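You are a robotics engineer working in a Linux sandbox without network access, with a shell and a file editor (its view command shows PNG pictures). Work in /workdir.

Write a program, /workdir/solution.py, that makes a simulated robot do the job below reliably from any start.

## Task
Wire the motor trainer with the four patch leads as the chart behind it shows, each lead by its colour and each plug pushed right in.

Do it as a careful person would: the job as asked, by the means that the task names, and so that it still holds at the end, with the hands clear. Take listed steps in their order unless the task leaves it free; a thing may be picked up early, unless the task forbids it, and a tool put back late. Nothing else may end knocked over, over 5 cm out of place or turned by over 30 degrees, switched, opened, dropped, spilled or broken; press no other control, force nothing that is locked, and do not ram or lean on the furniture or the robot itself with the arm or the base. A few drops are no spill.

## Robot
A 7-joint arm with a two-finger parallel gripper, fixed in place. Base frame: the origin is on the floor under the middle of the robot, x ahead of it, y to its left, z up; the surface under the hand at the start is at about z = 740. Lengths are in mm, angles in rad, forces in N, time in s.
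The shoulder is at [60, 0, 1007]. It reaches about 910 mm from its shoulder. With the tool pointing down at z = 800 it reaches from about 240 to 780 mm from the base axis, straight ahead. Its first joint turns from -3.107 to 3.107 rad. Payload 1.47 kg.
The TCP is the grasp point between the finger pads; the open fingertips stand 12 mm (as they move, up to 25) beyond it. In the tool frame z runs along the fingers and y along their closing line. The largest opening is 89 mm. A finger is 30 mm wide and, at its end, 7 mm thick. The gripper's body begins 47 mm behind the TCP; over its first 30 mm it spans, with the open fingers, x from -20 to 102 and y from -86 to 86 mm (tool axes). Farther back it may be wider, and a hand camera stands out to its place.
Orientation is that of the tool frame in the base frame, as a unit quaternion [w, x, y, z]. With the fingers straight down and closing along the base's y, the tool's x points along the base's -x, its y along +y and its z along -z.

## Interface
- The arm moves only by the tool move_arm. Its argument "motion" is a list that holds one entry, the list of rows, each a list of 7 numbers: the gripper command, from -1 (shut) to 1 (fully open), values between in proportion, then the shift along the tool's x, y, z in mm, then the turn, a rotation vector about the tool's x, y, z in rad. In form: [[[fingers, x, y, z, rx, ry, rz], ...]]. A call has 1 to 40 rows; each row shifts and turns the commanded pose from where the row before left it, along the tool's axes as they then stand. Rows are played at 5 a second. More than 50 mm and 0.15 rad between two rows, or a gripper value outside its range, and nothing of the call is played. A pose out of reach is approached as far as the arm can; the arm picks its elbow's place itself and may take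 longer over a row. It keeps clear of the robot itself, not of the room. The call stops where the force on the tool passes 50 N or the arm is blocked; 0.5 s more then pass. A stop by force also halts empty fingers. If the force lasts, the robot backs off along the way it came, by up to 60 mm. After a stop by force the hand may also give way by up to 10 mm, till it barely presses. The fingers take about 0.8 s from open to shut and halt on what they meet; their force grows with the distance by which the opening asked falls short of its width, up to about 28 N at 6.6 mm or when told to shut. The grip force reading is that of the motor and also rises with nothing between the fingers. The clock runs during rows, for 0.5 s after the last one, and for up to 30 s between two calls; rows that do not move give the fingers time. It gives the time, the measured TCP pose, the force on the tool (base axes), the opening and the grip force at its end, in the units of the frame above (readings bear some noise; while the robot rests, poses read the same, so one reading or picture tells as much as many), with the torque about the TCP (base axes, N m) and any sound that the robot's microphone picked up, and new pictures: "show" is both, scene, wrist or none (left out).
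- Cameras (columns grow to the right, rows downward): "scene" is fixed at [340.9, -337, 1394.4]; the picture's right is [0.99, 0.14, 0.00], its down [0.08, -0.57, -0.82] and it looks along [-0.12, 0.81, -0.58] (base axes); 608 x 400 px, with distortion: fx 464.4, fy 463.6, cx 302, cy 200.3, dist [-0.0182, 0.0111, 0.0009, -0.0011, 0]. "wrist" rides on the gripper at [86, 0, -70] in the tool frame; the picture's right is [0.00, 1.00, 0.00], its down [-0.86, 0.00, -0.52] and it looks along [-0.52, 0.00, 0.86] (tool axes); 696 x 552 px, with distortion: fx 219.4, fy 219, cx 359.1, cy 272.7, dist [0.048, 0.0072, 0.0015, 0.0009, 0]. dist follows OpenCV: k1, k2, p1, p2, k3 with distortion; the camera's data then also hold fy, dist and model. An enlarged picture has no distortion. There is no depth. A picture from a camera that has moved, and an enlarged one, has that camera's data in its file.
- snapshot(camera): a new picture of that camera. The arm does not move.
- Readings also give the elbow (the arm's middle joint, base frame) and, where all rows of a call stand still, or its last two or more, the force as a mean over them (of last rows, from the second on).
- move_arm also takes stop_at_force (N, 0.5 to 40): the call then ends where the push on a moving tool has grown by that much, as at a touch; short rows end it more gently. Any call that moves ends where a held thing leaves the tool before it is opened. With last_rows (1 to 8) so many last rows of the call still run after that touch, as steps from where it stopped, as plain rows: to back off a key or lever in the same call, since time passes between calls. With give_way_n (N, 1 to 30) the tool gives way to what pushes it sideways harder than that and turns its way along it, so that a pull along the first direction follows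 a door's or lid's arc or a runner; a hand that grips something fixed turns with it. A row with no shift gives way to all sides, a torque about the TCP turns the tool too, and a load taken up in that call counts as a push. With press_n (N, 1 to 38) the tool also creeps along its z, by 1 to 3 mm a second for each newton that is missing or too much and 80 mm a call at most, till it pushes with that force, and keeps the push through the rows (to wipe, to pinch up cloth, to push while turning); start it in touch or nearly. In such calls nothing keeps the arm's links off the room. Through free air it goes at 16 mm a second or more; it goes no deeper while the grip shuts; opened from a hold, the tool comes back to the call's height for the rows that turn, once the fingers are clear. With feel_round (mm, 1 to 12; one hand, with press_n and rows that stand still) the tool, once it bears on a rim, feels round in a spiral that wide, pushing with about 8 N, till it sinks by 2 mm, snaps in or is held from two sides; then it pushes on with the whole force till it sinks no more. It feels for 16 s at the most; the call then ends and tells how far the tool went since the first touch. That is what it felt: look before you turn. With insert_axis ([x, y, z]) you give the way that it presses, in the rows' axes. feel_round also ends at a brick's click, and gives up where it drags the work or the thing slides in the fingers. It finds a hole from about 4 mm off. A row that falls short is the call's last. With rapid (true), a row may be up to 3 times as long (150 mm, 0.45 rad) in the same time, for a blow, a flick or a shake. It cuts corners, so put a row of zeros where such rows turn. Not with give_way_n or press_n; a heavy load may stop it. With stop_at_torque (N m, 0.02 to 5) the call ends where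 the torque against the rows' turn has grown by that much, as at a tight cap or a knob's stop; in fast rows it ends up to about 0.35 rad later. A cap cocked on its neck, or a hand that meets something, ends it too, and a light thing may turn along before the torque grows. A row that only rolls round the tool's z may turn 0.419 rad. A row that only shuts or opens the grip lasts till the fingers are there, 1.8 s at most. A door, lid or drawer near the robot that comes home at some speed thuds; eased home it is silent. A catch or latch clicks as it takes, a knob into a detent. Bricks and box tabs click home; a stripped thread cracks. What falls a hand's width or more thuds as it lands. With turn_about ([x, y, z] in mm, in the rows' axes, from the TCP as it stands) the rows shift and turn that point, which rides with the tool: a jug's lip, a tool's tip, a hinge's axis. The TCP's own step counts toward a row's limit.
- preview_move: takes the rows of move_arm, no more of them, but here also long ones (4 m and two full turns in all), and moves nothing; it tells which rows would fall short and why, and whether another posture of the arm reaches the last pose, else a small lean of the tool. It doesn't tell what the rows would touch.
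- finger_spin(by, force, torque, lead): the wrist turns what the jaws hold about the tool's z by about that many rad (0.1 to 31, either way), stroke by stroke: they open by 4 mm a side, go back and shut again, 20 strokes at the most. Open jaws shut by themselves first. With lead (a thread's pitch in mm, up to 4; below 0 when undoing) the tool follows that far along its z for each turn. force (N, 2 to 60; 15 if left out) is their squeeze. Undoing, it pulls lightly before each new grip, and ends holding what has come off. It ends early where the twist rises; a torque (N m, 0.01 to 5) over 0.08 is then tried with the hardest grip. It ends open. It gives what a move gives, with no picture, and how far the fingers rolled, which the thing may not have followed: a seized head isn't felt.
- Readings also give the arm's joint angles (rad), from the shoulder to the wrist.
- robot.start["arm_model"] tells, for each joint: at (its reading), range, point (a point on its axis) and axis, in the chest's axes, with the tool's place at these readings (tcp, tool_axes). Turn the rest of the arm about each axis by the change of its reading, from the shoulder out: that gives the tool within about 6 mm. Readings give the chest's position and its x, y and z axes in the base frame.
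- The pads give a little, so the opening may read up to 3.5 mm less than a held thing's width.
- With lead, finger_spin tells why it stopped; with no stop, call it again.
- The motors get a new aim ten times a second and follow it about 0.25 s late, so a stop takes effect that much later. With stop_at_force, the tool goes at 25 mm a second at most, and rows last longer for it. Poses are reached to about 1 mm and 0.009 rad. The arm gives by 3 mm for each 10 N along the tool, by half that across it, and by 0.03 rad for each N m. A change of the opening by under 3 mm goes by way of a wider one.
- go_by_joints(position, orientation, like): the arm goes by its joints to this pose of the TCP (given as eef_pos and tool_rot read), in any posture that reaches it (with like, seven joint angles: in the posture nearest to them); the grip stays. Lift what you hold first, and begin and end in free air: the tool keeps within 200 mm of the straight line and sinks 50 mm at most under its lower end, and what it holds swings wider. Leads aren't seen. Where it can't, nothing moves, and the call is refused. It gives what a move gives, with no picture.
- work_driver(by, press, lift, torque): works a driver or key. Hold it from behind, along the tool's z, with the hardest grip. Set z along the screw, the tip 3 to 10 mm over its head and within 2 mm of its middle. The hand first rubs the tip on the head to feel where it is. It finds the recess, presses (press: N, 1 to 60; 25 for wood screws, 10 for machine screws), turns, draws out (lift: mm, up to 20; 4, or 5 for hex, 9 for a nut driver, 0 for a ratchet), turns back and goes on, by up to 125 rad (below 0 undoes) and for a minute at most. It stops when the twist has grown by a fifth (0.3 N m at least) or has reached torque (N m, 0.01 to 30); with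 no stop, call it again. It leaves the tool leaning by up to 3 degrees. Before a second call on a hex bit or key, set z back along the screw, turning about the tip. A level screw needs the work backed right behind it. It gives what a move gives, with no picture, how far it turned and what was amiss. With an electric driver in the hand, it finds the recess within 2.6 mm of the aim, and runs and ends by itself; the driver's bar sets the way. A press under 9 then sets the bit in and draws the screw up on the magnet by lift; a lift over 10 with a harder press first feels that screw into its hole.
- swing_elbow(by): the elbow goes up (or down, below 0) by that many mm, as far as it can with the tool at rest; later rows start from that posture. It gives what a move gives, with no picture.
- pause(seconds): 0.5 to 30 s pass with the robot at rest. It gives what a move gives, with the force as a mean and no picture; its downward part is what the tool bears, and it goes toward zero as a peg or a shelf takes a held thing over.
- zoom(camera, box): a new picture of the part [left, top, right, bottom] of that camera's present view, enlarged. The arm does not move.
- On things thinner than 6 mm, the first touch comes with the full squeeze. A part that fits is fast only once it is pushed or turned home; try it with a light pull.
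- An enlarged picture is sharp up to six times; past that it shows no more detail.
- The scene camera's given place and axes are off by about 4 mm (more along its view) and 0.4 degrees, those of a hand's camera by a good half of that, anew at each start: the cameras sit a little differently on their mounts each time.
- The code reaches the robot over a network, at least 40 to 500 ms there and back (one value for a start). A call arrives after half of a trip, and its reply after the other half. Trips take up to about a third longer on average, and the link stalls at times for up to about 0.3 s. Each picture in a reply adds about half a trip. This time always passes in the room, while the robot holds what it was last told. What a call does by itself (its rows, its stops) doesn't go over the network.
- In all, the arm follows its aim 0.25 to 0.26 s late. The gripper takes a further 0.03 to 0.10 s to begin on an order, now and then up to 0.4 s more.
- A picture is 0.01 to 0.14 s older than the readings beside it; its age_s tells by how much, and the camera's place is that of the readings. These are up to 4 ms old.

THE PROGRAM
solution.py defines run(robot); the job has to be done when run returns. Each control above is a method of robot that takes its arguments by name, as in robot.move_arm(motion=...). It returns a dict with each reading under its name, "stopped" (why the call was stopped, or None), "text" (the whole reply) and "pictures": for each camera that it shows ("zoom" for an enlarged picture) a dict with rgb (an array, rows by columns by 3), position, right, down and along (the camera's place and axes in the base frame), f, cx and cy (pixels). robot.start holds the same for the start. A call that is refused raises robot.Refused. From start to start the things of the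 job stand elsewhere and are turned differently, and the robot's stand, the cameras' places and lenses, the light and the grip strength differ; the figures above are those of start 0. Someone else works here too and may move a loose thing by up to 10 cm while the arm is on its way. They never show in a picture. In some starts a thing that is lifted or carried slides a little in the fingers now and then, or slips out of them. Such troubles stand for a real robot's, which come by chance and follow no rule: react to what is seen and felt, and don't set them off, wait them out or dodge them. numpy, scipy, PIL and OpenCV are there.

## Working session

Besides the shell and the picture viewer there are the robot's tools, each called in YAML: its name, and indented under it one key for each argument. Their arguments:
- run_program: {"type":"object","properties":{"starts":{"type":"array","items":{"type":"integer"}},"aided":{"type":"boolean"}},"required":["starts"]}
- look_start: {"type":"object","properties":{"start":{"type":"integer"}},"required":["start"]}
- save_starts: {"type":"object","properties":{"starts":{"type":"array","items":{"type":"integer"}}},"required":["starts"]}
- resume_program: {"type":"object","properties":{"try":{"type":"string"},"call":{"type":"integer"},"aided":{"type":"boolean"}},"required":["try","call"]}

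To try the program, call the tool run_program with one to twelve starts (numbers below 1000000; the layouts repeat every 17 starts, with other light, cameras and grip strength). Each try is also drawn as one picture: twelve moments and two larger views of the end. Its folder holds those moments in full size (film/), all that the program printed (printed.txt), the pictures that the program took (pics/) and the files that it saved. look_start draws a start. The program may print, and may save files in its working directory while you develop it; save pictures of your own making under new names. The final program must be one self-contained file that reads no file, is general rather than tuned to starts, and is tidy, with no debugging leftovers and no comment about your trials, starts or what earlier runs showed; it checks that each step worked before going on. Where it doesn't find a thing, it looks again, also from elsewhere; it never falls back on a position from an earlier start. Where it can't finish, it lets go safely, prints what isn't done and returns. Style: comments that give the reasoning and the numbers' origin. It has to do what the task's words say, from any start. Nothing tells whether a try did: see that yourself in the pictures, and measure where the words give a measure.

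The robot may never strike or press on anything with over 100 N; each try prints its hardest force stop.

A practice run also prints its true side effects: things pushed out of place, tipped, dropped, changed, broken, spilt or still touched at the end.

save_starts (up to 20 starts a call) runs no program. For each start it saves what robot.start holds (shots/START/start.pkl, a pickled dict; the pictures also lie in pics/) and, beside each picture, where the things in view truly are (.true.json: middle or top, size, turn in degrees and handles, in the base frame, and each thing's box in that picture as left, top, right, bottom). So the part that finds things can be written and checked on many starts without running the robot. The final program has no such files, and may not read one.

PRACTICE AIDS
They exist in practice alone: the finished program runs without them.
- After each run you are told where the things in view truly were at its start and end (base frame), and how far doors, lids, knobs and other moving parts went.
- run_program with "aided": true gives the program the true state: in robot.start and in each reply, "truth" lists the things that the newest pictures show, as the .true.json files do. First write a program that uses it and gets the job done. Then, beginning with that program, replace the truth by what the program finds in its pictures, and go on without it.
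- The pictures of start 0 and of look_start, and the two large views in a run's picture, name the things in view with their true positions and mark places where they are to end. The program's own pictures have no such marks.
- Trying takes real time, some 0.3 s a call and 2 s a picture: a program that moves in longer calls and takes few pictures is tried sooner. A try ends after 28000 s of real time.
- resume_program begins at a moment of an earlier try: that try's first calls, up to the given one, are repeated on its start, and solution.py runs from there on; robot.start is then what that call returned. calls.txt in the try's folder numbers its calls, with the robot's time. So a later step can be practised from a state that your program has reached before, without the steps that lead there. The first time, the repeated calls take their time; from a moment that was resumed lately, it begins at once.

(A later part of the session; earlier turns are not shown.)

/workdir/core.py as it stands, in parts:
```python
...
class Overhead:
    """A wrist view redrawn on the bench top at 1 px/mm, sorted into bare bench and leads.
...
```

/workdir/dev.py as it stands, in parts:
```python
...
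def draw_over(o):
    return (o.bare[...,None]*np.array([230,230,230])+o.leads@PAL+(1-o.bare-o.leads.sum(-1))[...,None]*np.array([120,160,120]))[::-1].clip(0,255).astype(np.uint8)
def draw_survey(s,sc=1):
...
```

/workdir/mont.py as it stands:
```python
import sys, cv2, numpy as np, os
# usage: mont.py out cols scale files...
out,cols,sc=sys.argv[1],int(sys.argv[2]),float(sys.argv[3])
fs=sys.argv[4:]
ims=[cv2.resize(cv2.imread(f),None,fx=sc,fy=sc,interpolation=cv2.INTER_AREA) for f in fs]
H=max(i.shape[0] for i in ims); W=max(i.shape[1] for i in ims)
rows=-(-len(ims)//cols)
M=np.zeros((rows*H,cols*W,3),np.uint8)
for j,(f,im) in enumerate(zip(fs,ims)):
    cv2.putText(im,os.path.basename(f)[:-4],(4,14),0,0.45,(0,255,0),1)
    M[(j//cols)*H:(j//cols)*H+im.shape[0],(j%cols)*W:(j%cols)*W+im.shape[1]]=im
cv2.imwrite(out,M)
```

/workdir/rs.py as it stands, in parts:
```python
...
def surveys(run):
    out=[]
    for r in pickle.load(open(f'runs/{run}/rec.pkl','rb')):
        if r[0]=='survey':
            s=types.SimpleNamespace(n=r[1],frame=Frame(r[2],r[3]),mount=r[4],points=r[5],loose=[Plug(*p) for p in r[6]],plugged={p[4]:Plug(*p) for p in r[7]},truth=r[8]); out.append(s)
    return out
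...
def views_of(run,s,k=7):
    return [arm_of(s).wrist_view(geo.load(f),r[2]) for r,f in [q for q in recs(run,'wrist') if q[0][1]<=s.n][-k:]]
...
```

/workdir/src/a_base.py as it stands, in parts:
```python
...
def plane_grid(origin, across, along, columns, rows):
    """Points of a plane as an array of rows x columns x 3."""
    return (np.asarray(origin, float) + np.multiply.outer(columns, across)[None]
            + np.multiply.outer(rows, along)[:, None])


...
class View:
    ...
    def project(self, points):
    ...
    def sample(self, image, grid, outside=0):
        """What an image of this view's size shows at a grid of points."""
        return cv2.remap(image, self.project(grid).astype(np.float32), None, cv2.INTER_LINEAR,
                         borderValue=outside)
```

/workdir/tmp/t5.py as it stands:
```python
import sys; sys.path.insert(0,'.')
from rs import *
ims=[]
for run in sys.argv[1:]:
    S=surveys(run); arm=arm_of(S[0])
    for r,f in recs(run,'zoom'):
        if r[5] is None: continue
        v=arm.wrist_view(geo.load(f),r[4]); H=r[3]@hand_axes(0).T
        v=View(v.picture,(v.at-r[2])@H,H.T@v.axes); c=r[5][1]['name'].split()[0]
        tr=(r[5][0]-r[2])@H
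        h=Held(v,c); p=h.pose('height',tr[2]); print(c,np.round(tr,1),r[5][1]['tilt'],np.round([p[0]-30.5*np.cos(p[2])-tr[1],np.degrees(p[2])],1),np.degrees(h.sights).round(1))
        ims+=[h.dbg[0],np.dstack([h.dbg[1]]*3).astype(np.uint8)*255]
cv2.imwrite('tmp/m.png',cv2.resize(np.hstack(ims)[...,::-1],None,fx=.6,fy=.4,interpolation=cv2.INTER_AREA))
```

run_program:
  starts: [17,18,19,22,23,26]
  aided: true

```text
start 17: the program ran to its end; ended at 818 s after 332 calls; force stops 0; side effects: none; picture: runs/010_start17/film.png
truly, at the start (base frame, mm): red patch lead middle [241.0, 324.0, 744.0]; red patch plug middle [275.0, 430.0, 746.0], turned -42.0 degrees; red patch plug middle [342.0, 370.0, 746.0], turned -42.0 degrees; black patch lead middle [159.0, 420.0, 743.0]; black patch plug middle [148.0, 530.0, 746.0], turned -18.0 degrees; black patch plug middle [233.0, 502.0, 746.0], turned -18.0 degrees; yellow patch lead middle [427.0, 168.0, 743.0]; yellow patch plug middle [398.0, 275.0, 746.0], turned -9.0 degrees; yellow patch plug middle [487.0, 261.0, 746.0], turned -9.0 degrees; blue patch lead middle [281.0, 317.0, 743.0]; blue patch plug middle [314.0, 423.0, 746.0], turned -42.0 degrees; blue patch plug middle [382.0, 363.0, 746.0], turned -42.0 degrees; wiring chart middle [504.0, 628.0, 915.0], turned -46.0 degrees; servo carton middle [559.0, 132.0, 750.0], turned -41.0 degrees; jumper wire carton middle [626.0, 199.0, 748.0], turned -48.0 degrees; pocket multimeter middle [488.0, 61.0, 748.0], turned 43.0 degrees
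truly, at the end (base frame, mm): red patch lead middle [209.0, 454.0, 760.0]; red patch plug middle [208.0, 603.0, 782.0], turned -44.0 degrees; red patch plug middle [320.0, 326.0, 749.0], turned -134.0 degrees; black patch lead middle [214.0, 461.0, 767.0]; black patch plug middle [240.0, 572.0, 782.0], turned -45.0 degrees; black patch plug middle [328.0, 484.0, 782.0], turned -45.0 degrees; yellow patch lead middle [360.0, 323.0, 777.0]; yellow patch plug middle [364.0, 448.0, 782.0], turned -44.0 degrees; yellow patch plug middle [484.0, 328.0, 782.0], turned -45.0 degrees; blue patch lead middle [349.0, 345.0, 770.0]; blue patch plug middle [452.0, 360.0, 782.0], turned -45.0 degrees; blue patch plug middle [396.0, 417.0, 782.0], turned -44.0 degrees; blue fuse middle [28.0, 694.0, 762.0], turned -45.0 degrees; processor module middle [-48.0, 670.0, 761.0], turned -45.0 degrees; red fuse middle [-10.0, 731.0, 762.0], turned -45.0 degrees; terminal plug middle [77.0, 743.0, 765.0], turned -45.0 degrees
truly, parts that move: brown kit box inner wall turns from 90 (shut) to 0 (open) degrees: -0 at the start, -0 to -0 on the way, -0 at the end
; SHORT [3.058, -0.862, -1.567, 1.894, -0.89, 1.358, -2.18]; bla2; black lead: the lead is caught; bla4; red-p; red-p; red1; SHORT [3.056, -0.787, -1.613, 2.136, -0.887, 1.152, -2.505]; SHORT [3.061, -0.833, -1.597, 2.129, -0.925, 1.185, -2.478]; SHORT [3.061, -0.833, -1.597, 2.128, -0.925, 1.185, -2.478]; SHORT [3.061, -0.833, -1.597, 2.128, -0.925, 1.185, -2.478]; SHORT [3.065, -0.939, -1.58, 2.126, -1.054, 1.213, -2.407]; red lead: something lies under the fingertips; SHORT [3.061, -0.984, -1.581, 2.129, -1.114, 1.211, -2.375]; SHORT [3.061, -0.984, -1.581, 2.129, -1.114, 1.211, -2.375]; SHORT [3.061, -0.848, -1.574, 1.88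, -0.874, 1.361, -2.203]; red3; red lead: something lies under the fingertips; red1; red3; red lead: something lies under the fingertips; red3; red lead: something lies under the fingertips; yel8; yel5; blu6; blu7; red3; red lead: the fingers did not close on the plug END 7

start 18: the program ran to its end; ended at 1293 s after 768 calls; force stops 2, the hardest at 71 N; side effects: none; picture: runs/010_start18/film.png
truly, at the start (base frame, mm): red patch lead middle [253.0, 418.0, 744.0]; red patch plug middle [288.0, 516.0, 746.0], turned -45.0 degrees; red patch plug middle [356.0, 466.0, 746.0], turned -43.0 degrees; black patch lead middle [175.0, 464.0, 745.0]; black patch plug middle [166.0, 578.0, 746.0], turned -20.0 degrees; black patch plug middle [248.0, 541.0, 746.0], turned -18.0 degrees; yellow patch lead middle [311.0, 233.0, 743.0]; yellow patch plug middle [361.0, 332.0, 746.0], turned -51.0 degrees; yellow patch plug middle [418.0, 262.0, 746.0], turned -51.0 degrees; blue patch lead middle [252.0, 335.0, 744.0]; blue patch plug middle [283.0, 442.0, 746.0], turned -39.0 degrees; blue patch plug middle [350.0, 382.0, 746.0], turned -41.0 degrees; processor module middle [23.0, 670.0, 761.0], turned -45.0 degrees; encoder knob middle [-26.0, 719.0, 768.0], turned -45.0 degrees; blue fuse middle [98.0, 694.0, 762.0], turned -45.0 degrees; red fuse middle [61.0, 731.0, 762.0], turned -45.0 degrees
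truly, at the end (base frame, mm): red patch lead middle [271.0, 405.0, 744.0]; red patch plug middle [338.0, 482.0, 746.0], turned -60.0 degrees; red patch plug middle [346.0, 463.0, 746.0], turned -29.0 degrees; black patch lead middle [240.0, 474.0, 758.0]; black patch plug middle [311.0, 572.0, 782.0], turned -45.0 degrees; black patch plug middle [329.0, 495.0, 746.0], turned -48.0 degrees; yellow patch lead middle [429.0, 323.0, 768.0]; yellow patch plug middle [434.0, 449.0, 782.0], turned -45.0 degrees; yellow patch plug middle [554.0, 329.0, 782.0], turned -45.0 degrees; blue patch lead middle [424.0, 318.0, 769.0]; blue patch plug middle [466.0, 417.0, 782.0], turned -45.0 degrees; blue patch plug middle [523.0, 360.0, 782.0], turned -45.0 degrees; blue fuse middle [98.0, 694.0, 762.0], turned -45.0 degrees; processor module middle [23.0, 670.0, 761.0], turned -45.0 degrees; red fuse middle [61.0, 731.0, 762.0], turned -45.0 degrees; terminal plug middle [148.0, 743.0, 765.0], turned -45.0 degrees
truly, parts that move: brown kit box inner wall turns from 90 (shut) to 0 (open) degrees: -0 at the start, -0 to -0 on the way, -0 at the end
 SHORT [0.824, 1.169, -0.009, 0.41, 0.007, 1.405, 2.789]; SHORT [0.824, 1.169, -0.009, 0.41, 0.007, 1.405, 2.789]; SHORT [0.824, 1.169, -0.009, 0.41, 0.007, 1.405, 2.789]; SHORT [0.824, 1.169, -0.009, 0.41, 0.007, 1.405, 2.789]; SHORT [0.826, 1.169, -0.009, 0.41, 0.007, 1.401, 2.791]; SHORT [0.824, 1.169, -0.009, 0.41, 0.009, 1.401, 2.791]; SHORT [0.824, 1.169, -0.009, 0.41, 0.009, 1.401, 2.789]; SHORT [0.824, 1.169, -0.009, 0.41, 0.009, 1.401, 2.789]; SHORT [0.824, 1.169, -0.009, 0.41, 0.009, 1.401, 2.789]; SHORT [0.824, 1.169, -0.007, 0.41, 0.009, 1.401, 2.789]; SHORT [0.824, 1.169, -0.007, 0.41, 0.009, 1.401, 2.789]; SHORT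 [0.824, 1.168, -0.009, 0.415, 0.009, 1.398, 2.791]; SHORT [0.824, 1.161, -0.009, 0.422, 0.009, 1.396, 2.791]; red lead: the plug is no longer where it was; red-p; red lead: the fingers did not close on the plug; red-p; red lead: the fingers did not close on the plug END 5

start 19: the program ran to its end; ended at 701 s after 301 calls; force stops 0; side effects: none; picture: runs/010_start19/film.png
truly, at the start (base frame, mm): red patch lead middle [288.0, 392.0, 743.0]; red patch plug middle [340.0, 490.0, 746.0], turned -52.0 degrees; red patch plug middle [395.0, 418.0, 746.0], turned -52.0 degrees; black patch lead middle [142.0, 454.0, 743.0]; black patch plug middle [114.0, 561.0, 746.0], turned -10.0 degrees; black patch plug middle [203.0, 547.0, 746.0], turned -9.0 degrees; yellow patch lead middle [441.0, 213.0, 743.0]; yellow patch plug middle [418.0, 321.0, 746.0], turned -12.0 degrees; yellow patch plug middle [506.0, 302.0, 746.0], turned -12.0 degrees; blue patch lead middle [345.0, 394.0, 744.0]; blue patch plug middle [398.0, 492.0, 746.0], turned -52.0 degrees; blue patch plug middle [453.0, 420.0, 746.0], turned -52.0 degrees
truly, at the end (base frame, mm): red patch lead middle [309.0, 552.0, 776.0]; red patch plug middle [279.0, 675.0, 782.0], turned -44.0 degrees; red patch plug middle [365.0, 584.0, 782.0], turned -44.0 degrees; black patch lead middle [286.0, 532.0, 763.0]; black patch plug middle [311.0, 643.0, 782.0], turned -45.0 degrees; black patch plug middle [399.0, 555.0, 782.0], turned -45.0 degrees; yellow patch lead middle [426.0, 392.0, 774.0]; yellow patch plug middle [434.0, 519.0, 782.0], turned -45.0 degrees; yellow patch plug middle [552.0, 396.0, 782.0], turned -45.0 degrees; blue patch lead middle [410.0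, 447.0, 776.0]; blue patch plug middle [466.0, 488.0, 782.0], turned -46.0 degrees; blue patch plug middle [523.0, 431.0, 782.0], turned -46.0 degrees; blue fuse middle [98.0, 764.0, 762.0], turned -45.0 degrees; processor module middle [23.0, 741.0, 761.0], turned -45.0 degrees; red fuse middle [61.0, 802.0, 762.0], turned -45.0 degrees; terminal plug middle [148.0, 814.0, 765.0], turned -45.0 degrees
truly, parts that move: brown kit box inner wall turns from 90 (shut) to 0 (open) degrees: -0 at the start, -0 to -0 on the way, -0 at the end
bla-p; bla2; bla2; black lead: the lead is caught; bla4; blu7; blu6; red-p; red-p; red-p; red3; red1; yel8; yel5 END 8

start 22: the program ran to its end; ended at 750 s after 326 calls; force stops 0; side effects: none; picture: runs/010_start22/film.png
truly, at the start (base frame, mm): red patch lead middle [276.0, 383.0, 743.0]; red patch plug middle [276.0, 494.0, 746.0], turned -24.0 degrees; red patch plug middle [358.0, 457.0, 746.0], turned -24.0 degrees; black patch lead middle [160.0, 488.0, 743.0]; black patch plug middle [171.0, 598.0, 746.0], turned -30.0 degrees; black patch plug middle [249.0, 553.0, 746.0], turned -30.0 degrees; yellow patch lead middle [496.0, 196.0, 743.0]; yellow patch plug middle [496.0, 306.0, 746.0], turned -24.0 degrees; yellow patch plug middle [578.0, 269.0, 746.0], turned -24.0 degrees; blue patch lead middle [400.0, 340.0, 743.0]; blue patch plug middle [437.0, 444.0, 746.0], turned -44.0 degrees; blue patch plug middle [502.0, 382.0, 746.0], turned -44.0 degrees; processor module middle [58.0, 705.0, 761.0], turned -45.0 degrees; blue fuse middle [134.0, 729.0, 762.0], turned -45.0 degrees; red fuse middle [96.0, 767.0, 762.0], turned -45.0 degrees; encoder knob middle [9.0, 754.0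, 768.0], turned -45.0 degrees
truly, at the end (base frame, mm): red patch lead middle [311.0, 455.0, 756.0]; red patch plug middle [263.0, 542.0, 746.0], turned -8.0 degrees; red patch plug middle [403.0, 551.0, 782.0], turned -45.0 degrees; black patch lead middle [175.0, 525.0, 743.0]; black patch plug middle [252.0, 613.0, 746.0], turned -57.0 degrees; black patch plug middle [252.0, 558.0, 746.0], turned -34.0 degrees; yellow patch lead middle [465.0, 358.0, 768.0]; yellow patch plug middle [470.0, 484.0, 782.0], turned -45.0 degrees; yellow patch plug middle [590.0, 364.0, 782.0], turned -45.0 degrees; blue patch lead middle [459.0, 351.0, 766.0]; blue patch plug middle [498.0, 449.0, 782.0], turned -45.0 degrees; blue patch plug middle [558.0, 396.0, 782.0], turned -45.0 degrees; pocket multimeter middle [594.0, 96.0, 748.0], turned 43.0 degrees; servo carton middle [665.0, 167.0, 750.0], turned -41.0 degrees; jumper wire carton middle [732.0, 234.0, 748.0], turned -48.0 degrees; brown kit box inner wall middle [743.0, 95.0, 741.0], turned to -0.0 degrees (shut 90.0, open 0.0)
truly, parts that move: brown kit box inner wall turns from 90 (shut) to 0 (open) degrees: -0 at the start, -0 to -0 on the way, -0 at the end
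red3; red1; red lead: something lies under the fingertips; red1; red lead: something lies under the fingertips; red1; red lead: something lies under the fingertips; blu6; blu7; yel8; yel5; bla-p; bla-p; bla-p; bla-p; bla-p; bla-p; bla-p; bla-p END 5

start 23: the program ran to its end; ended at 505 s after 209 calls; force stops 0; side effects: none; picture: runs/010_start23/film.png
truly, at the start (base frame, mm): red patch lead middle [296.0, 385.0, 744.0]; red patch plug middle [338.0, 490.0, 746.0], turned -46.0 degrees; red patch plug middle [406.0, 409.0, 746.0], turned -52.0 degrees; black patch lead middle [185.0, 512.0, 743.0]; black patch plug middle [167.0, 621.0, 746.0], turned -15.0 degrees; black patch plug middle [254.0, 598.0, 746.0], turned -15.0 degrees; yellow patch lead middle [491.0, 215.0, 743.0]; yellow patch plug middle [468.0, 323.0, 746.0], turned -12.0 degrees; yellow patch plug middle [556.0, 305.0, 746.0], turned -12.0 degrees; blue patch lead middle [374.0, 351.0, 743.0]; blue patch plug middle [376.0, 462.0, 746.0], turned -28.0 degrees; blue patch plug middle [458.0, 422.0, 746.0], turned -23.0 degrees; pocket multimeter middle [559.0, 132.0, 748.0], turned 43.0 degrees; servo carton middle [629.0, 202.0, 750.0], turned -41.0 degrees; jumper wire carton middle [696.0, 270.0, 748.0], turned -48.0 degrees
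truly, at the end (base frame, mm): red patch lead middle [272.0, 553.0, 767.0]; red patch plug middle [279.0, 675.0, 782.0], turned -44.0 degrees; red patch plug middle [367.0, 586.0, 782.0], turned -44.0 degrees; black patch lead middle [182.0, 493.0, 743.0]; black patch plug middle [171.0, 619.0, 746.0], turned -12.0 degrees; black patch plug middle [314.0, 500.0, 751.0], turned -80.0 degrees; yellow patch lead middle [429.0, 394.0, 771.0]; yellow patch plug middle [434.0, 519.0, 782.0], turned -45.0 degrees; yellow patch plug middle [555.0, 399.0, 782.0], turned -45.0 degrees; blue patch lead middle [424.0, 389.0, 766.0]; blue patch plug middle [466.0, 488.0, 782.0], turned -45.0 degrees; blue patch plug middle [523.0, 431.0, 782.0], turned -45.0 degrees; blue fuse middle [98.0, 764.0, 762.0], turned -45.0 degrees; processor module middle [23.0, 741.0, 761.0], turned -45.0 degrees; red fuse middle [61.0, 802.0, 762.0], turned -45.0 degrees; terminal plug middle [148.0, 814.0, 765.0], turned -45.0 degrees
truly, parts that move: brown kit box inner wall turns from 90 (shut) to 0 (open) degrees: -0 at the start, -0 to -0 on the way, -0 at the end
red-p; red3; red1; bla-p; SEEN 5+2; blu7; SEEN 4+3; blu6; SEEN 3+4; yel-p; SEEN 3+4; yel8; SEEN 2+5; yel5; SEEN 1+6 END 6

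start 26: the program ran to its end; ended at 1006 s after 411 calls; force stops 0; side effects: none; picture: runs/010_start26/film.png
truly, at the start (base frame, mm): red patch lead middle [262.0, 408.0, 743.0]; red patch plug middle [288.0, 514.0, 746.0], turned -38.0 degrees; red patch plug middle [361.0, 461.0, 746.0], turned -40.0 degrees; black patch lead middle [153.0, 531.0, 743.0]; black patch plug middle [203.0, 629.0, 746.0], turned -51.0 degrees; black patch plug middle [260.0, 560.0, 746.0], turned -51.0 degrees; yellow patch lead middle [399.0, 252.0, 743.0]; yellow patch plug middle [429.0, 358.0, 746.0], turned -40.0 degrees; yellow patch plug middle [498.0, 301.0, 746.0], turned -40.0 degrees; blue patch lead middle [287.0, 396.0, 744.0]; blue patch plug middle [328.0, 498.0, 746.0], turned -45.0 degrees; blue patch plug middle [391.0, 434.0, 746.0], turned -46.0 degrees; wiring chart middle [503.0, 694.0, 915.0], turned -45.0 degrees
truly, at the end (base frame, mm): red patch lead middle [182.0, 561.0, 769.0]; red patch plug middle [208.0, 675.0, 782.0], turned -46.0 degrees; red patch plug middle [295.0, 585.0, 782.0], turned -45.0 degrees; black patch lead middle [166.0, 545.0, 754.0]; black patch plug middle [236.0, 640.0, 781.0], turned -45.0 degrees; black patch plug middle [272.0, 540.0, 746.0], turned -66.0 degrees; yellow patch lead middle [365.0, 300.0, 744.0]; yellow patch plug middle [389.0, 413.0, 746.0], turned -43.0 degrees; yellow patch plug middle [497.0, 303.0, 746.0], turned -69.0 degrees; blue patch lead middle [357.0, 387.0, 762.0]; blue patch plug middle [395.0, 487.0, 782.0], turned -44.0 degrees; blue patch plug middle [452.0, 431.0, 782.0], turned -45.0 degrees; blue fuse middle [27.0, 764.0, 762.0], turned -45.0 degrees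; processor module middle [-48.0, 741.0, 761.0], turned -45.0 degrees; red fuse middle [-10.0, 802.0, 762.0], turned -45.0 degrees; terminal plug middle [77.0, 814.0, 765.0], turned -45.0 degrees
truly, parts that move: brown kit box inner wall turns from 90 (shut) to 0 (open) degrees: -0 at the start, -0 to -0 on the way, -0 at the end
bla2; bla4; black lead: the pin did not find the hole; bla4; black lead: the pin did not find the hole; bla4; black lead: the plug has slid too far in the fingers; bla4; black lead: the plug has slid too far in the fingers; bla4; black lead: the pin did not find the hole; blu7; blu6; red-p; red3; red lead: the lead is caught; red-p; red-p; red-p; red3; red1; yel-p END 5
```

```bash
cd /workdir && cat > lg.sh <<'E'
# compact log: lg.sh run from to
sed -e 's/ |.*//' -e 's/stopped stopped in row/stop r/; s/: the force on the tool changed by as much a*//' -e 's/np.float64//' -e 's/  */ /g' -e 's/\(\.[0-9]\)[0-9]\{3,\}/\1/g' runs/$1/log.txt | awk '/SHORT/{if(s++>0)next} !/SHORT/{s=0} {if($0!~/survey/){sub(/^\[[0-9]* c[0-9]*\] /,"");printf "; %s",$0}else printf "\n%s",$0}' | sed -n "$((${2:-0}+2)),$((${3:-99}+2))p"; echo
E
sh lg.sh 010_start26 0 10; python tmp/t5.py 010_start26 2>&1 | tail -1; python mont.py tmp/m.png 7 0.3 $(ls runs/010_start26/pics/*zoom*.png | head -14)
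```

```text
[40 c14] survey 0 : 8 in ; MOVE black [-167. -51. 5.] -0.11 -0.02 -> 2; again [-0.1 0.8 0. ] 0.96; down [0 0] 0.0 room 99.0 z 26.5 open 21; gap 11.9 z 25.6; inhand [ 0. 7.4 -20.1] 91 gap 11.9; held [ 38.3 -17.6] 0.06 ('height', (-19.6)); push [-0.6 13.5 0.4] [-1. 2. 0.] None
[98 c37] survey 1 : 7 in 2bla-2.5; MOVE black [-76. -60. 5.] -0.01 -0.03 -> 4; again [0.7 0.3 0. ] 0.96; down [0 0] 0.0 room 28.9 z 26.5 open 21; gap 12.0 z 27.2; inhand [ 0.5 8.4 -21.7] 90 gap 12.0; held [ 36.5 -13.7] 0.23 ('height', (-21.2)); push [-0.6 -0.4 -3.3] [ 0. -1. 0.] None; inhand [ -0.3 3.9 -22.8] 78 gap 12.0; held [ 36.9 -13.8] 0.16 ('reach', (36.8)); push [-1.3 -0.7 -1.9] [ 1. -3. 1.] None; inhand [ 0.2 5.3 -22.9] 82 gap 12.0; held [ 37.6 -17.8] 0.07 ('reach', (37.5)); push [-0.5 -0.9 -0.7] [ 1. -1. -1.] None; black lead: the pin did not find the hole
[177 c71] survey 2 : 7 in 2bla-4.1; MOVE black [-61. -72. 5.] -0.2 -0.01 -> 4; again [-0.1 0.7 0. ] 0.93; down [0 0] 0.0 room 10.1 z 26.5 open 21; gap 12.0 z 25.8; inhand [ 0.5 8. -19.5] 90 gap 12.0; held [ 35.6 -12.6] 0.22 ('height', (-19.8)); push [-1.7 -0.6 0.8] [-0. -1. -1.] None; inhand [ -0.2 2.6 -21.7] 78 gap 12.0; held [ 36.1 -16. ] 0.08 ('reach', (36.1)); push [-0.3 -1. -1.4] [ 1. -2. 2.] None; inhand [ -0.3 6.6 -20.7] 86 gap 12.0; held [ 37.2 -15.3] 0.15 ('reach', (37.1)); push [-1. 0.3 -0.7] [-1. -2. 0.] None; stop r 3 [-0.5, 0.5, 0.3]; black lead: the pin did not find the hole
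[256 c105] survey 3 : 7 in 2bla-3.8; MOVE black [-59. -69. 5.] -0.18 -0.02 -> 4; again [0.2 0.7 0. ] 0.94; down [0 0] 0.0 room 8.7 z 26.5 open 21; gap 12.0 z 26.4; inhand [ -0.6 7.4 -20.4] 90 gap 12.0; held [ 37.7 -19.1] 0.04 ('height', (-20.4)); push [ 0.4 0.3 -1.9] [ 1. -3. -1.] None; inhand [ 0.4 7.4 -21. ] 90 gap 12.0; held [ 37.4 -14.8] 0.22 ('reach', (37.4)); push [1.4 1.4 0.7] [-0. -2. -0.] None; inhand [ -0.4 2.5 -21.5] 78 gap 12.0; held [ 36. -12.] 0.31 ('reach', (35.9)); black lead: the plug has slid too far in the fingers
[329 c136] survey 4 : 7 in 2bla-3.8; MOVE black [-58. -72. 5.] -0.2 -0.03 -> 4; again [0.4 0.6 0. ] 0.93; down [0 0] 0.0 room 8.2 z 26.5 open 21; gap 11.8 z 26.2; inhand [ 0.1 7. -20.2] 90 gap 11.8; held [ 36.2 -16.2] 0.12 ('height', (-20.2)); push [-0.5 -0.5 0.9] [ 1. -3. 1.] None; inhand [ -0.1 4.9 -21.2] 84 gap 11.8; held [ 36.7 -14.7] 0.21 ('reach', (36.6)); push [ 0.9 0.3 -0.6] [ 1. -2. -1.] None; inhand [ 0.3 2.5 -21.6] 78 gap 11.8; held [ 36.3 -10.2] 0.43 ('reach', (36.3)); stop r 3 [-0.2, 0.3, 0.4]; black lead: the plug has slid too far in the fingers
[401 c167] survey 5 : 7 in 2bla-3.8; MOVE black [-59. -72. 5.] -0.2 -0.02 -> 4; again [0.2 0.4 0. ] 0.95; down [0 0] 0.0 room 8.6 z 26.5 open 21; gap 12.0 z 26.3; inhand [ 0.5 8. -21. ] 90 gap 12.0; held [ 36.2 -13.8] 0.2 ('height', (-20.3)); push [-1. -0.7 -3. ] [ 0. -2. -0.] None; inhand [ -0.5 3.7 -22.1] 79 gap 12.0; held [ 36.9 -13.7] 0.14 ('reach', (36.9)); push [-0.8 0. 0.4] [ 1. -1. -1.] None; inhand [ 0.2 4.9 -21.7] 82 gap 12.0; held [ 36.9 -17.8] 0.04 ('reach', (36.8)); push [ 0.3 -0.9 0.1] [ 1. -3. -0.] None; black lead: the pin did not find the hole
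[479 c201] survey 6 : 7 in 2bla-4.8; MOVE blue [105. -57. 5.] -0.02 -0.02 -> 7; again [ 0.2 -0.2 0. ] 0.96; down [0 0] 0.0 room 16.8 z 26.5 open 21; gap 12.0 z 25.8; inhand [ 0. 5.7 -19.9] 90 gap 12.0; held [ 36.6 -19.5] 0.01 ('height', (-19.8)); push [-0.1 17.1 0.2] [ 0. 0. -1.] snap
[534 c224] survey 7 : 6 in 2bla-4.5 7blu0.3; MOVE blue [ 17. -54. 5.] 0.33 -0.03 -> 6; again [-0.3 0.4 0. ] 0.96; down [0 0] 0.0 room 17.4 z 26.5 open 21; gap 12.0 z 27.0; inhand [ -0.6 8.3 -20.9] 90 gap 12.0; held [ 38.5 -20.7] 0.01 ('height', (-21.0)); push [-3. 0.3 -1.3] [ 0. -2. -0.] None; inhand [ 0. 8.5 -21.7] 90 gap 12.0; held [ 38.2 -20.5] 0.0 ('reach', (38.1)); push [ 0.1 17. 0.5] [-1. -2. 0.] snap
[597 c251] survey 8 : 5 in 2bla-4.4 6blu-0.2 7blu0.1; MOVE red [-24. -73. 5.] 0.13 -0.02 -> [-120. -75. 0.]; again [-0.2 0.5 0. ] 0.97; down [0 0] 0.0 room 8.4 z 26.5 open 21; gap 12.2 z 25.6
[648 c270] survey 9 : 5 in 2bla-4.4 6blu0.0 7blu0.7; MOVE red [ 55. -61. 5.] -0.54 -0.01 -> 3; again [0. 0. 0.] 0.95; down [-18 -12] 0.7 room -15.0 z 30.5 open 21; gap 11.8 z 30.1; stop r 2 [-0.8, -2.2, -2.0]; stop r 1 [-2.0, -1.3, -3.2]; stop r 1 [-2.9, -1.0, -0.9]; red lead: the lead is caught
[693 c289] survey 10 : 5 in 2bla-4.0 6blu-0.1 7blu0.5; MOVE red [-118. -75. 5.] 0.24 -0.01 -> [-120. -75. 0.]; again [-0.2 0.2 0. ] 0.96; down [0 0] 0.0 room 10.9 z 26.5 open 21; gap 12.0 z 27.5

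red [  0.2  17.5 -25.2] 85 [ 0.7 -5.1] [38.3 50.1]
```

View /workdir/tmp/m.png

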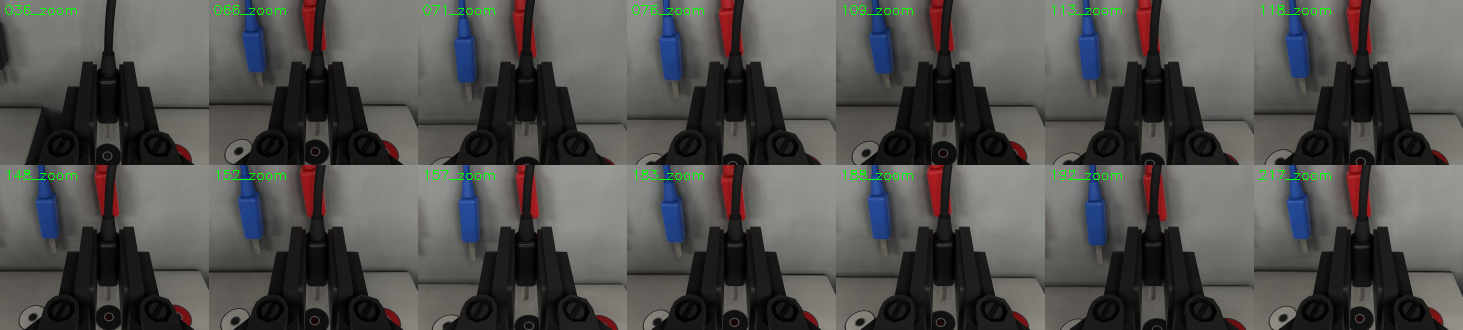

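```bash
cd /workdir && f(){ sh lg.sh $1 $2 $3 | sed 's/again [^;]*; //; s/; down \[0 0\] 0.0//; s/ open 21//; s/ (.height., ([^)]*))//g'; }; declare -f f > f.sh; f 010_start26 13 14; f 010_start19 0 3; f 010_start19 6 12;  f 010_start22 0 2; f 010_start22 8 10; f 010_start23 3 4; grep "survey 4" runs/010_start23/log.txt | cut -d'|' -f2
cat > sv.py <<'E'
import sys
from rs import *
ims=[]
for a in sys.argv[1:]:
    run,idx=a.split(':'); S=surveys(run)
    for i in map(int,idx.split(',')):
        im=np.ascontiguousarray(draw_survey(S[i])[20:370,70:730]); cv2.putText(im,f'{run[9:]}:{i}',(5,340),0,0.8,(0,120,0),2); im[:,-1]=0; im[-1]=0; ims.append(im)
while len(ims)%3: ims.append(ims[0]*0)
cv2.imwrite('tmp/m.png',cv2.resize(np.vstack([np.hstack(ims[i:i+3]) for i in range(0,len(ims),3)])[...,::-1],None,fx=.6,fy=.6,interpolation=cv2.INTER_AREA))
E
python sv.py 010_start26:8,9,10 010_start22:0,1,10 010_start23:0,3,4 010_start19:0,1,2,3,6,9
```

```text
[839 c346] survey 13 : 5 in 2bla-4.3 6blu-0.6 7blu0.1; MOVE red [ 38. -71. 5.] -0.42 -0.02 -> 3 room 11.7 z 26.5; gap 12.0 z 26.7; inhand [ -0.6 5.9 -20.7] 90 gap 12.0; held [ 36.3 -19.2] 0.04; push [ 0.5 14.7 0.9] [-3. 3. -2.] None
[899 c369] survey 14 : 4 in 2bla-3.8 3red-3.4 6blu0.0 7blu0.4; MOVE red [-140. -88. 6.] 0.22 -0.03 -> 1; down [6 0] 0.2 room -4.0 z 30.5; gap 12.1 z 30.2; inhand [ 0.2 17.5 -25.1] 85 gap 12.1; held [ 47.5 -27.5] -0.1; push [-0.9 16.8 0.9] [ 0. -0. -0.] snap

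[38 c14] survey 0 : 8 in ; MOVE black [-156. -159. 3.] 0.61 -0.03 -> [-100. -107. 0.] room 70.5 z 26.5; gap 11.8 z 26.4
[88 c33] survey 1 : 8 in ; MOVE black [-230. -209. 5.] 0.84 0.01 -> 2 room 99.0 z 26.5; gap 12.1 z 25.8; inhand [ -0.1 7.4 -19. ] 89 gap 12.1; held [ 37.7 -19. ] 0.02; push [-0.5 17.3 0.9] [ 0. -1. 0.] snap
[146 c56] survey 2 : 8 in ; MOVE black [-150. -15. 42.] -0.0 -0.02 -> 2 room 99.0 z 61.7; gap 11.7 z 62.2; stop r 1 [-0.1, -0.8, -0.4]; stop r 1 [0.3, 0.2, -0.2]; stop r 1 [0.8, -0.1, 0.7]; black lead: the lead is caught
[185 c75] survey 3 : 7 in 2bla1.1; MOVE black [-78. -79. 5.] -0.19 -0.02 -> 4 room 37.4 z 26.5; gap 12.3 z 27.1; inhand [ -0.1 8.1 -20.2] 89 gap 12.3; held [ 38.6 -20.4] 0.02; push [-0. 17.3 0.7] [-0. -1. 0.] snap

[340 c144] survey 6 : 4 in 2bla0.9 4bla0.9 6blu0.2 7blu0.9; MOVE red [ 69. -115. 5.] -0.13 -0.02 -> [ 20. -107. 0.]; down [15 6] 0.5 room -14.6 z 30.5; gap 12.2 z 31.9; stop r 3 [1.4, -0.7, 2.2]
[385 c163] survey 7 : 4 in 2bla0.6 4bla0.6 6blu0.2 7blu0.7; MOVE red [ 42. -114. 14.] 0.29 0.18 -> [ 20. -75. 0.]; down [-3 0] 0.1 room -12.8 z 33.6; gap 12.1 z 34.1; stop r 3 [-0.1, -0.8, 0.4]
[430 c182] survey 8 : 4 in 2bla0.4 4bla0.6 6blu0.0 7blu0.7; MOVE red [ -23. -102. 5.] 0.07 -0.03 -> [-180. -107. 0.5]; down [ 9 -3] 0.3 room -10.7 z 30.5; gap 12.1 z 31.1; stop r 3 [0.3, 0.2, 1.6]
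[479 c201] survey 9 : 4 in 2bla0.0 4bla0.6 6blu-0.3 7blu0.4; MOVE red [ 28. -61. 8.] 0.06 -0.18 -> 3 room 9.1 z 27.0; gap 12.1 z 26.0; inhand [ 0. 8.6 -18.3] 81 gap 12.1; held [ 39.2 -20.9] -0.08; push [ 0.2 0.5 -0.2] [ 0. -4. 1.] None; inhand [ 0.1 10.3 -17.1] 85 gap 12.1; held [ 38.7 -20.8] -0.08 ('reach', (38.6)); push [-0.1 13.3 0.7] [-1. 3. -0.] None
[538 c228] survey 10 : 3 in 2bla0.4 3red-3.8 4bla1.1 6blu0.4 7blu1.2; MOVE red [-129. -121. 5.] 1.04 0.01 -> 1; down [ 9 -3] 0.3 room -9.0 z 30.5 open 28; gap 12.2 z 30.1; inhand [ 0.1 9.5 -24.2] 90 gap 12.2; held [ 40.4 -24.2] -0.01; push [-0.1 17.5 0.2] [ 1. -0. 0.] snap
[590 c251] survey 11 : 3 in 1red0.0 3red-3.9 4bla0.7 6blu0.9 7blu0.9; MOVE yellow [ 231. -118. 5.] 0.56 -0.02 -> 8 room 60.5 z 26.5 open 34; gap 12.3 z 26.1; inhand [ 0.1 10.8 -19.8] 90 gap 12.3; held [ 41.1 -18.9] 0.03; push [ 0.6 -0.3 -2.2] [ 0. -1. -0.] None; inhand [ -0.5 10.5 -20. ] 90 gap 12.3; held [ 41.4 -18.6] 0.06 ('reach', (41.3)); push [-0.4 13.4 0.7] [ 1. 2. -0.] None
[646 c278] survey 12 : 1 in 1red0.3 2bla0.9 3red-4.0 4bla0.5 6blu-0.2 7blu0.9 8yel-5.1; MOVE yellow [ 103. -146. 6.] 0.87 -0.01 -> 5 room 43.7 z 26.5 open 37; gap 12.0 z 27.0; inhand [ 0.4 9. -20. ] 90 gap 12.0; held [ 39.9 -19.9] 0.03; push [ 0.2 17. 0.5] [1. 0. 1.] snap

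[38 c14] survey 0 : 8 in ; MOVE red [ -34. -114. 5.] 0.36 -0.03 -> 3 room 31.2 z 26.5; gap 11.8 z 26.6; inhand [ -0.3 7.9 -21.3] 89 gap 11.8; held [ 39.3 -20.1] 0.02; push [-0.1 17.5 0.8] [ 0. -0. 0.] snap
[92 c37] survey 1 : 7 in 3red0.2; MOVE red [-161. -120. 6.] 0.68 0.01 -> 1; down [12 0] 0.4 room -14.2 z 30.5; stop r 4 [0.1, -0.7, 0.1]; red lead: something lies under the fingertips
[126 c52] survey 2 : 7 in 3red0.4; MOVE red [-161. -120. 6.] 0.68 0.02 -> 1; down [12 0] 0.4 room -14.2 z 30.5; stop r 4 [0.6, -0.2, 0.9]; red lead: something lies under the fingertips

[402 c174] survey 8 : 3 in 3red0.2 5yel-0.2 6blu-4.8 7blu0.7 8yel-0.3; MOVE black [-266. -145. 4.] 0.25 -0.01 -> [-220. -75. 0.] room 74.1 z 26.5; gap 12.2 z 26.8
[446 c193] survey 9 : 3 in 3red0.1 5yel-0.0 6blu-4.6 7blu0.9 8yel-0.9; MOVE black [-220. -79. 4.] -0.2 -0.04 -> [-220. -75. 0.] room 27.6 z 26.5; gap 11.9 z 26.7
[490 c212] survey 10 : 3 in 3red0.0 5yel-0.1 6blu-4.5 7blu1.1 8yel-0.4; MOVE black [-219. -77. 4.] -0.22 -0.04 -> [-220. -75. 0.] room 27.4 z 26.5; gap 11.9 z 27.5

[198 c79] survey 3 : 6 in 1red-0.2 3red-0.2; MOVE black [-157. -87. 4.] 0.52 -0.0 -> [ -40. -107. 0.] room 11.7 z 26.5; gap 11.9 z 26.7; stop r 2 [0.2, 2.9, 1.0]
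[247 c98] survey 4 : 5 in 1red1.2 3red-0.0; MOVE blue [111. -67. 5.] 0.38 -0.04 -> 7 room 51.1 z 26.5; gap 11.9 z 26.8; inhand [ -0.2 8.6 -20.7] 90 gap 11.9; held [ 39.2 -20.3] 0.01; push [-0.1 17.2 0.7] [ -0. -14. 4.] snap

 bla0.94 bla0.35 bla0.94 yel0.91 yel0.92 yel0.91 yel0.93 blu0.87 blu0.87
```

View /workdir/tmp/m.png

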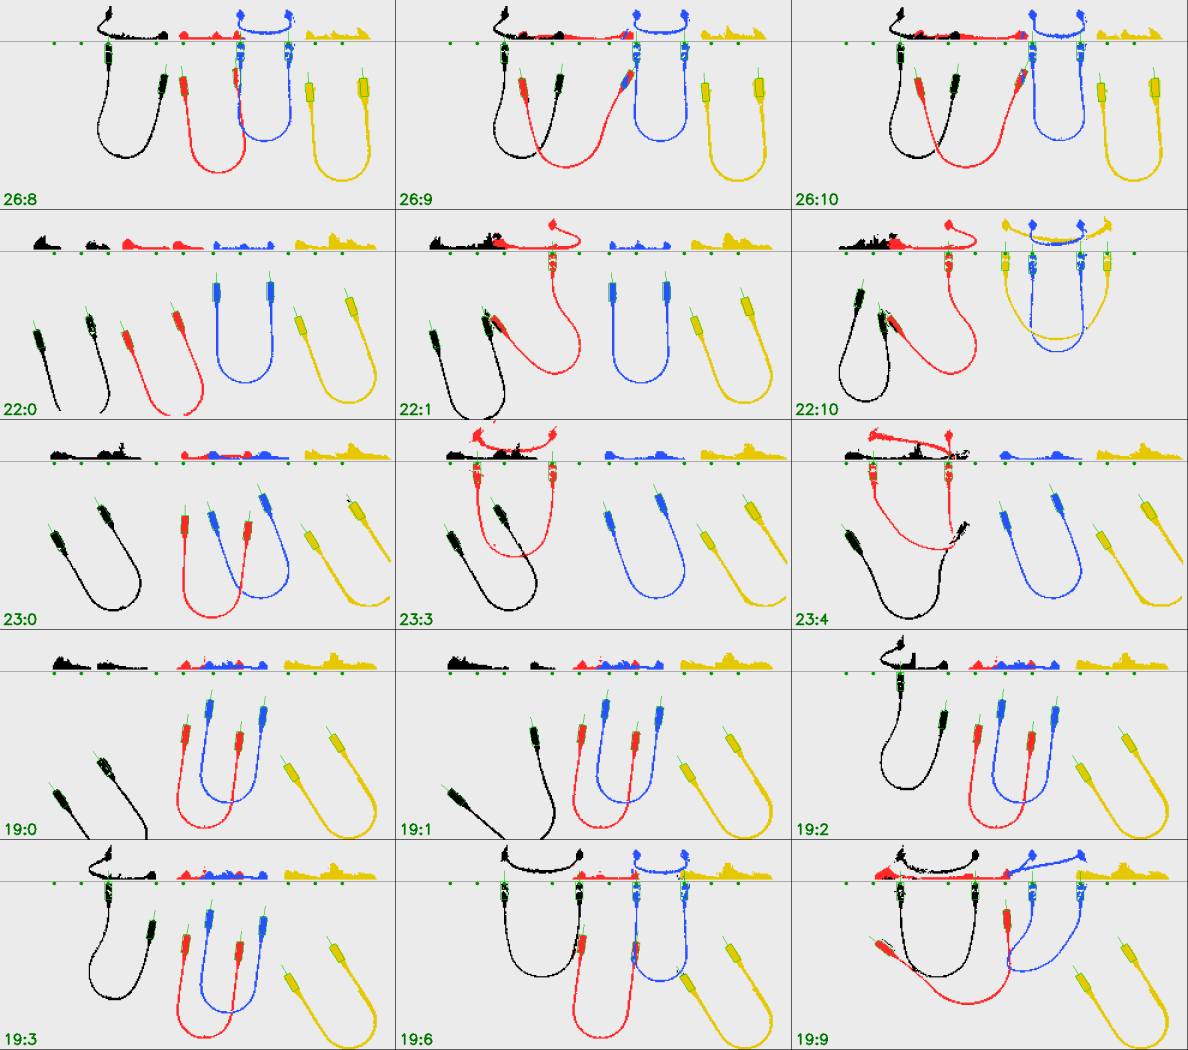

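```bash
cd /workdir && . ./f.sh; f 010_start17 0 2 | cut -c1-420; f 010_start18 4 8 | cut -c1-520; grep -n go_by runs/010_start1[78]/calls.txt | cut -d/ -f2- | tr '\n' ' '
cat > crop.py <<'E'
import sys
from rs import *
rows=[]
for a in sys.argv[1:]:
    run,i,p=a.split(':'); S=surveys(run); p=np.array(eval(p),float); r1=[];r2=[]
    for v in views_of(run,S[int(i)]):
        g=plane_grid(p,(1,0,0),(0,-1,0),np.arange(-80,80)*.5,np.arange(-75,75)*.5); r1.append(v.sample(v.rgb,g))
        o=Overhead(v); r2.append(cv2.remap(np.ascontiguousarray(draw_over(o)[::-1]),o.project(g).astype('f'),None,1))
    rows+=[np.hstack(r1),np.hstack(r2)]
cv2.imwrite('tmp/m.png',np.vstack(rows)[...,::-1])
E
python crop.py 010_start23:4:-47,-112,11 010_start19:2:-150,-25,42
```

```text
[40 c14] survey 0 : 8 in ; MOVE black [-184. -110. 5.] 0.46 -0.02 -> 2 room 99.0 z 26.5; gap 12.0 z 26.1; inhand [ 0.4 7.7 -20.9] 90 gap 12.0; held [ 38.4 -19.1] 0.03; push [-1.1 1.4 -0.6] [ 1. -1. 2.] None; inhand [ 0.1 7.5 -20.1] 91 gap 12.0; held [ 37. -18.1] 0.02 ('reach', (37.0)); push [-0.2 16.1 2.1] [ 0. -2. 0.] snap
[107 c41] survey 1 : 7 in 2bla0.4; MOVE black [-99. -57. 5.] 0.21 -0.03 -> 4; SHORT [3.065, -0.977, -1.614, 1.997, -1.028, 1.302, -2.267] room 40.6 z 26.5; SHORT [3.06, -0.976, -1.616, 2.0, -1.033, 1.292, -2.26]; black lead: something lies under the fingertips; SHORT [3.058, -1.038, -1.6, 2.021, -1.101, 1.3, -2.203]
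[136 c56] survey 2 : 8 in ; MOVE black [-150. -14. 44.] 0.02 0.06 -> 2 room 99.0 z 63.6 open 22; gap 11.8 z 64.5; stop r 1 [0.9, -0.4, 0.8]; stop r 1 [0.1, -0.8, -0.8]; stop r 1 [0.0, -0.1, 0.5]; black lead: the lead is caught

[250 c102] survey 4 : 5 in 5yel-1.0 6blu0.5 8yel-1.0; MOVE blue [135. -79. 5.] -0.2 -0.05 -> 7 room 17.3 z 26.5; gap 12.1 z 26.0; inhand [ -0.1 6.7 -20.4] 89 gap 12.1; held [ 37.5 -20.1] -0.0; push [ 0.4 17. 0.7] [ 1. -1. 1.] snap
[300 c125] survey 5 : 4 in 5yel-0.9 6blu0.3 7blu0.7 8yel-0.9; MOVE black [-170. -81. 4.] 0.45 -0.01 -> [-80. -75. 0.] room 13.4 z 26.5; gap 11.9 z 26.4; stop r 2 [-0.6, 0.1, 0.4]
[346 c144] survey 6 : 4 in 5yel-0.9 6blu0.4 7blu1.0 8yel-1.5; MOVE black [-249. -113. 5.] 0.65 0.02 -> 2 room 99.0 z 26.5; gap 12.1 z 26.8; inhand [ 0.6 7.3 -22.1] 92 gap 12.1; held [ 37.8 -19.3] 0.04; push [ 0.4 17.4 0.9] [ 4. -14. 5.] snap
[402 c167] survey 7 : 3 in 2bla1.8 5yel-1.0 6blu0.4 7blu1.0 8yel-0.9; MOVE black [-80. -70. 5.] -0.1 -0.02 -> 4; down [-6 0] 0.2 room -14.6 z 30.5; stop r 4 [0.0, -1.2, 1.5]; black lead: something lies under the fingertips
[436 c182] survey 8 : 3 in 2bla1.6 5yel-1.4 6blu0.4 7blu1.5 8yel-1.1; MOVE black [-80. -68. 5.] -0.11 -0.02 -> 4; down [-9 0] 0.3 room -14.7 z 30.5; stop r 4 [-0.4, 0.5, 0.7]; black lead: something lies under the fingertips

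010_start17/calls.txt:2:2 8.2 s go_by_joints 010_start17/calls.txt:207:207 517.7 s go_by_joints 010_start17/calls.txt:217:217 543.6 s go_by_joints 010_start18/calls.txt:2:2 9.3 s go_by_joints 010_start18/calls.txt:259:259 622.0 s go_by_joints 010_start18/calls.txt:721:721 1167.0 s go_by_joints 010_start18/calls.txt:730:730 1195.9 s go_by_joints 010_start18/calls.txt:741:741 1222.1 s go_by_joints 010_start18/calls.txt:750:750 1251.3 s go_by_joints 010_start18/calls.txt:761:761 1276.9 s go_by_joints 
```

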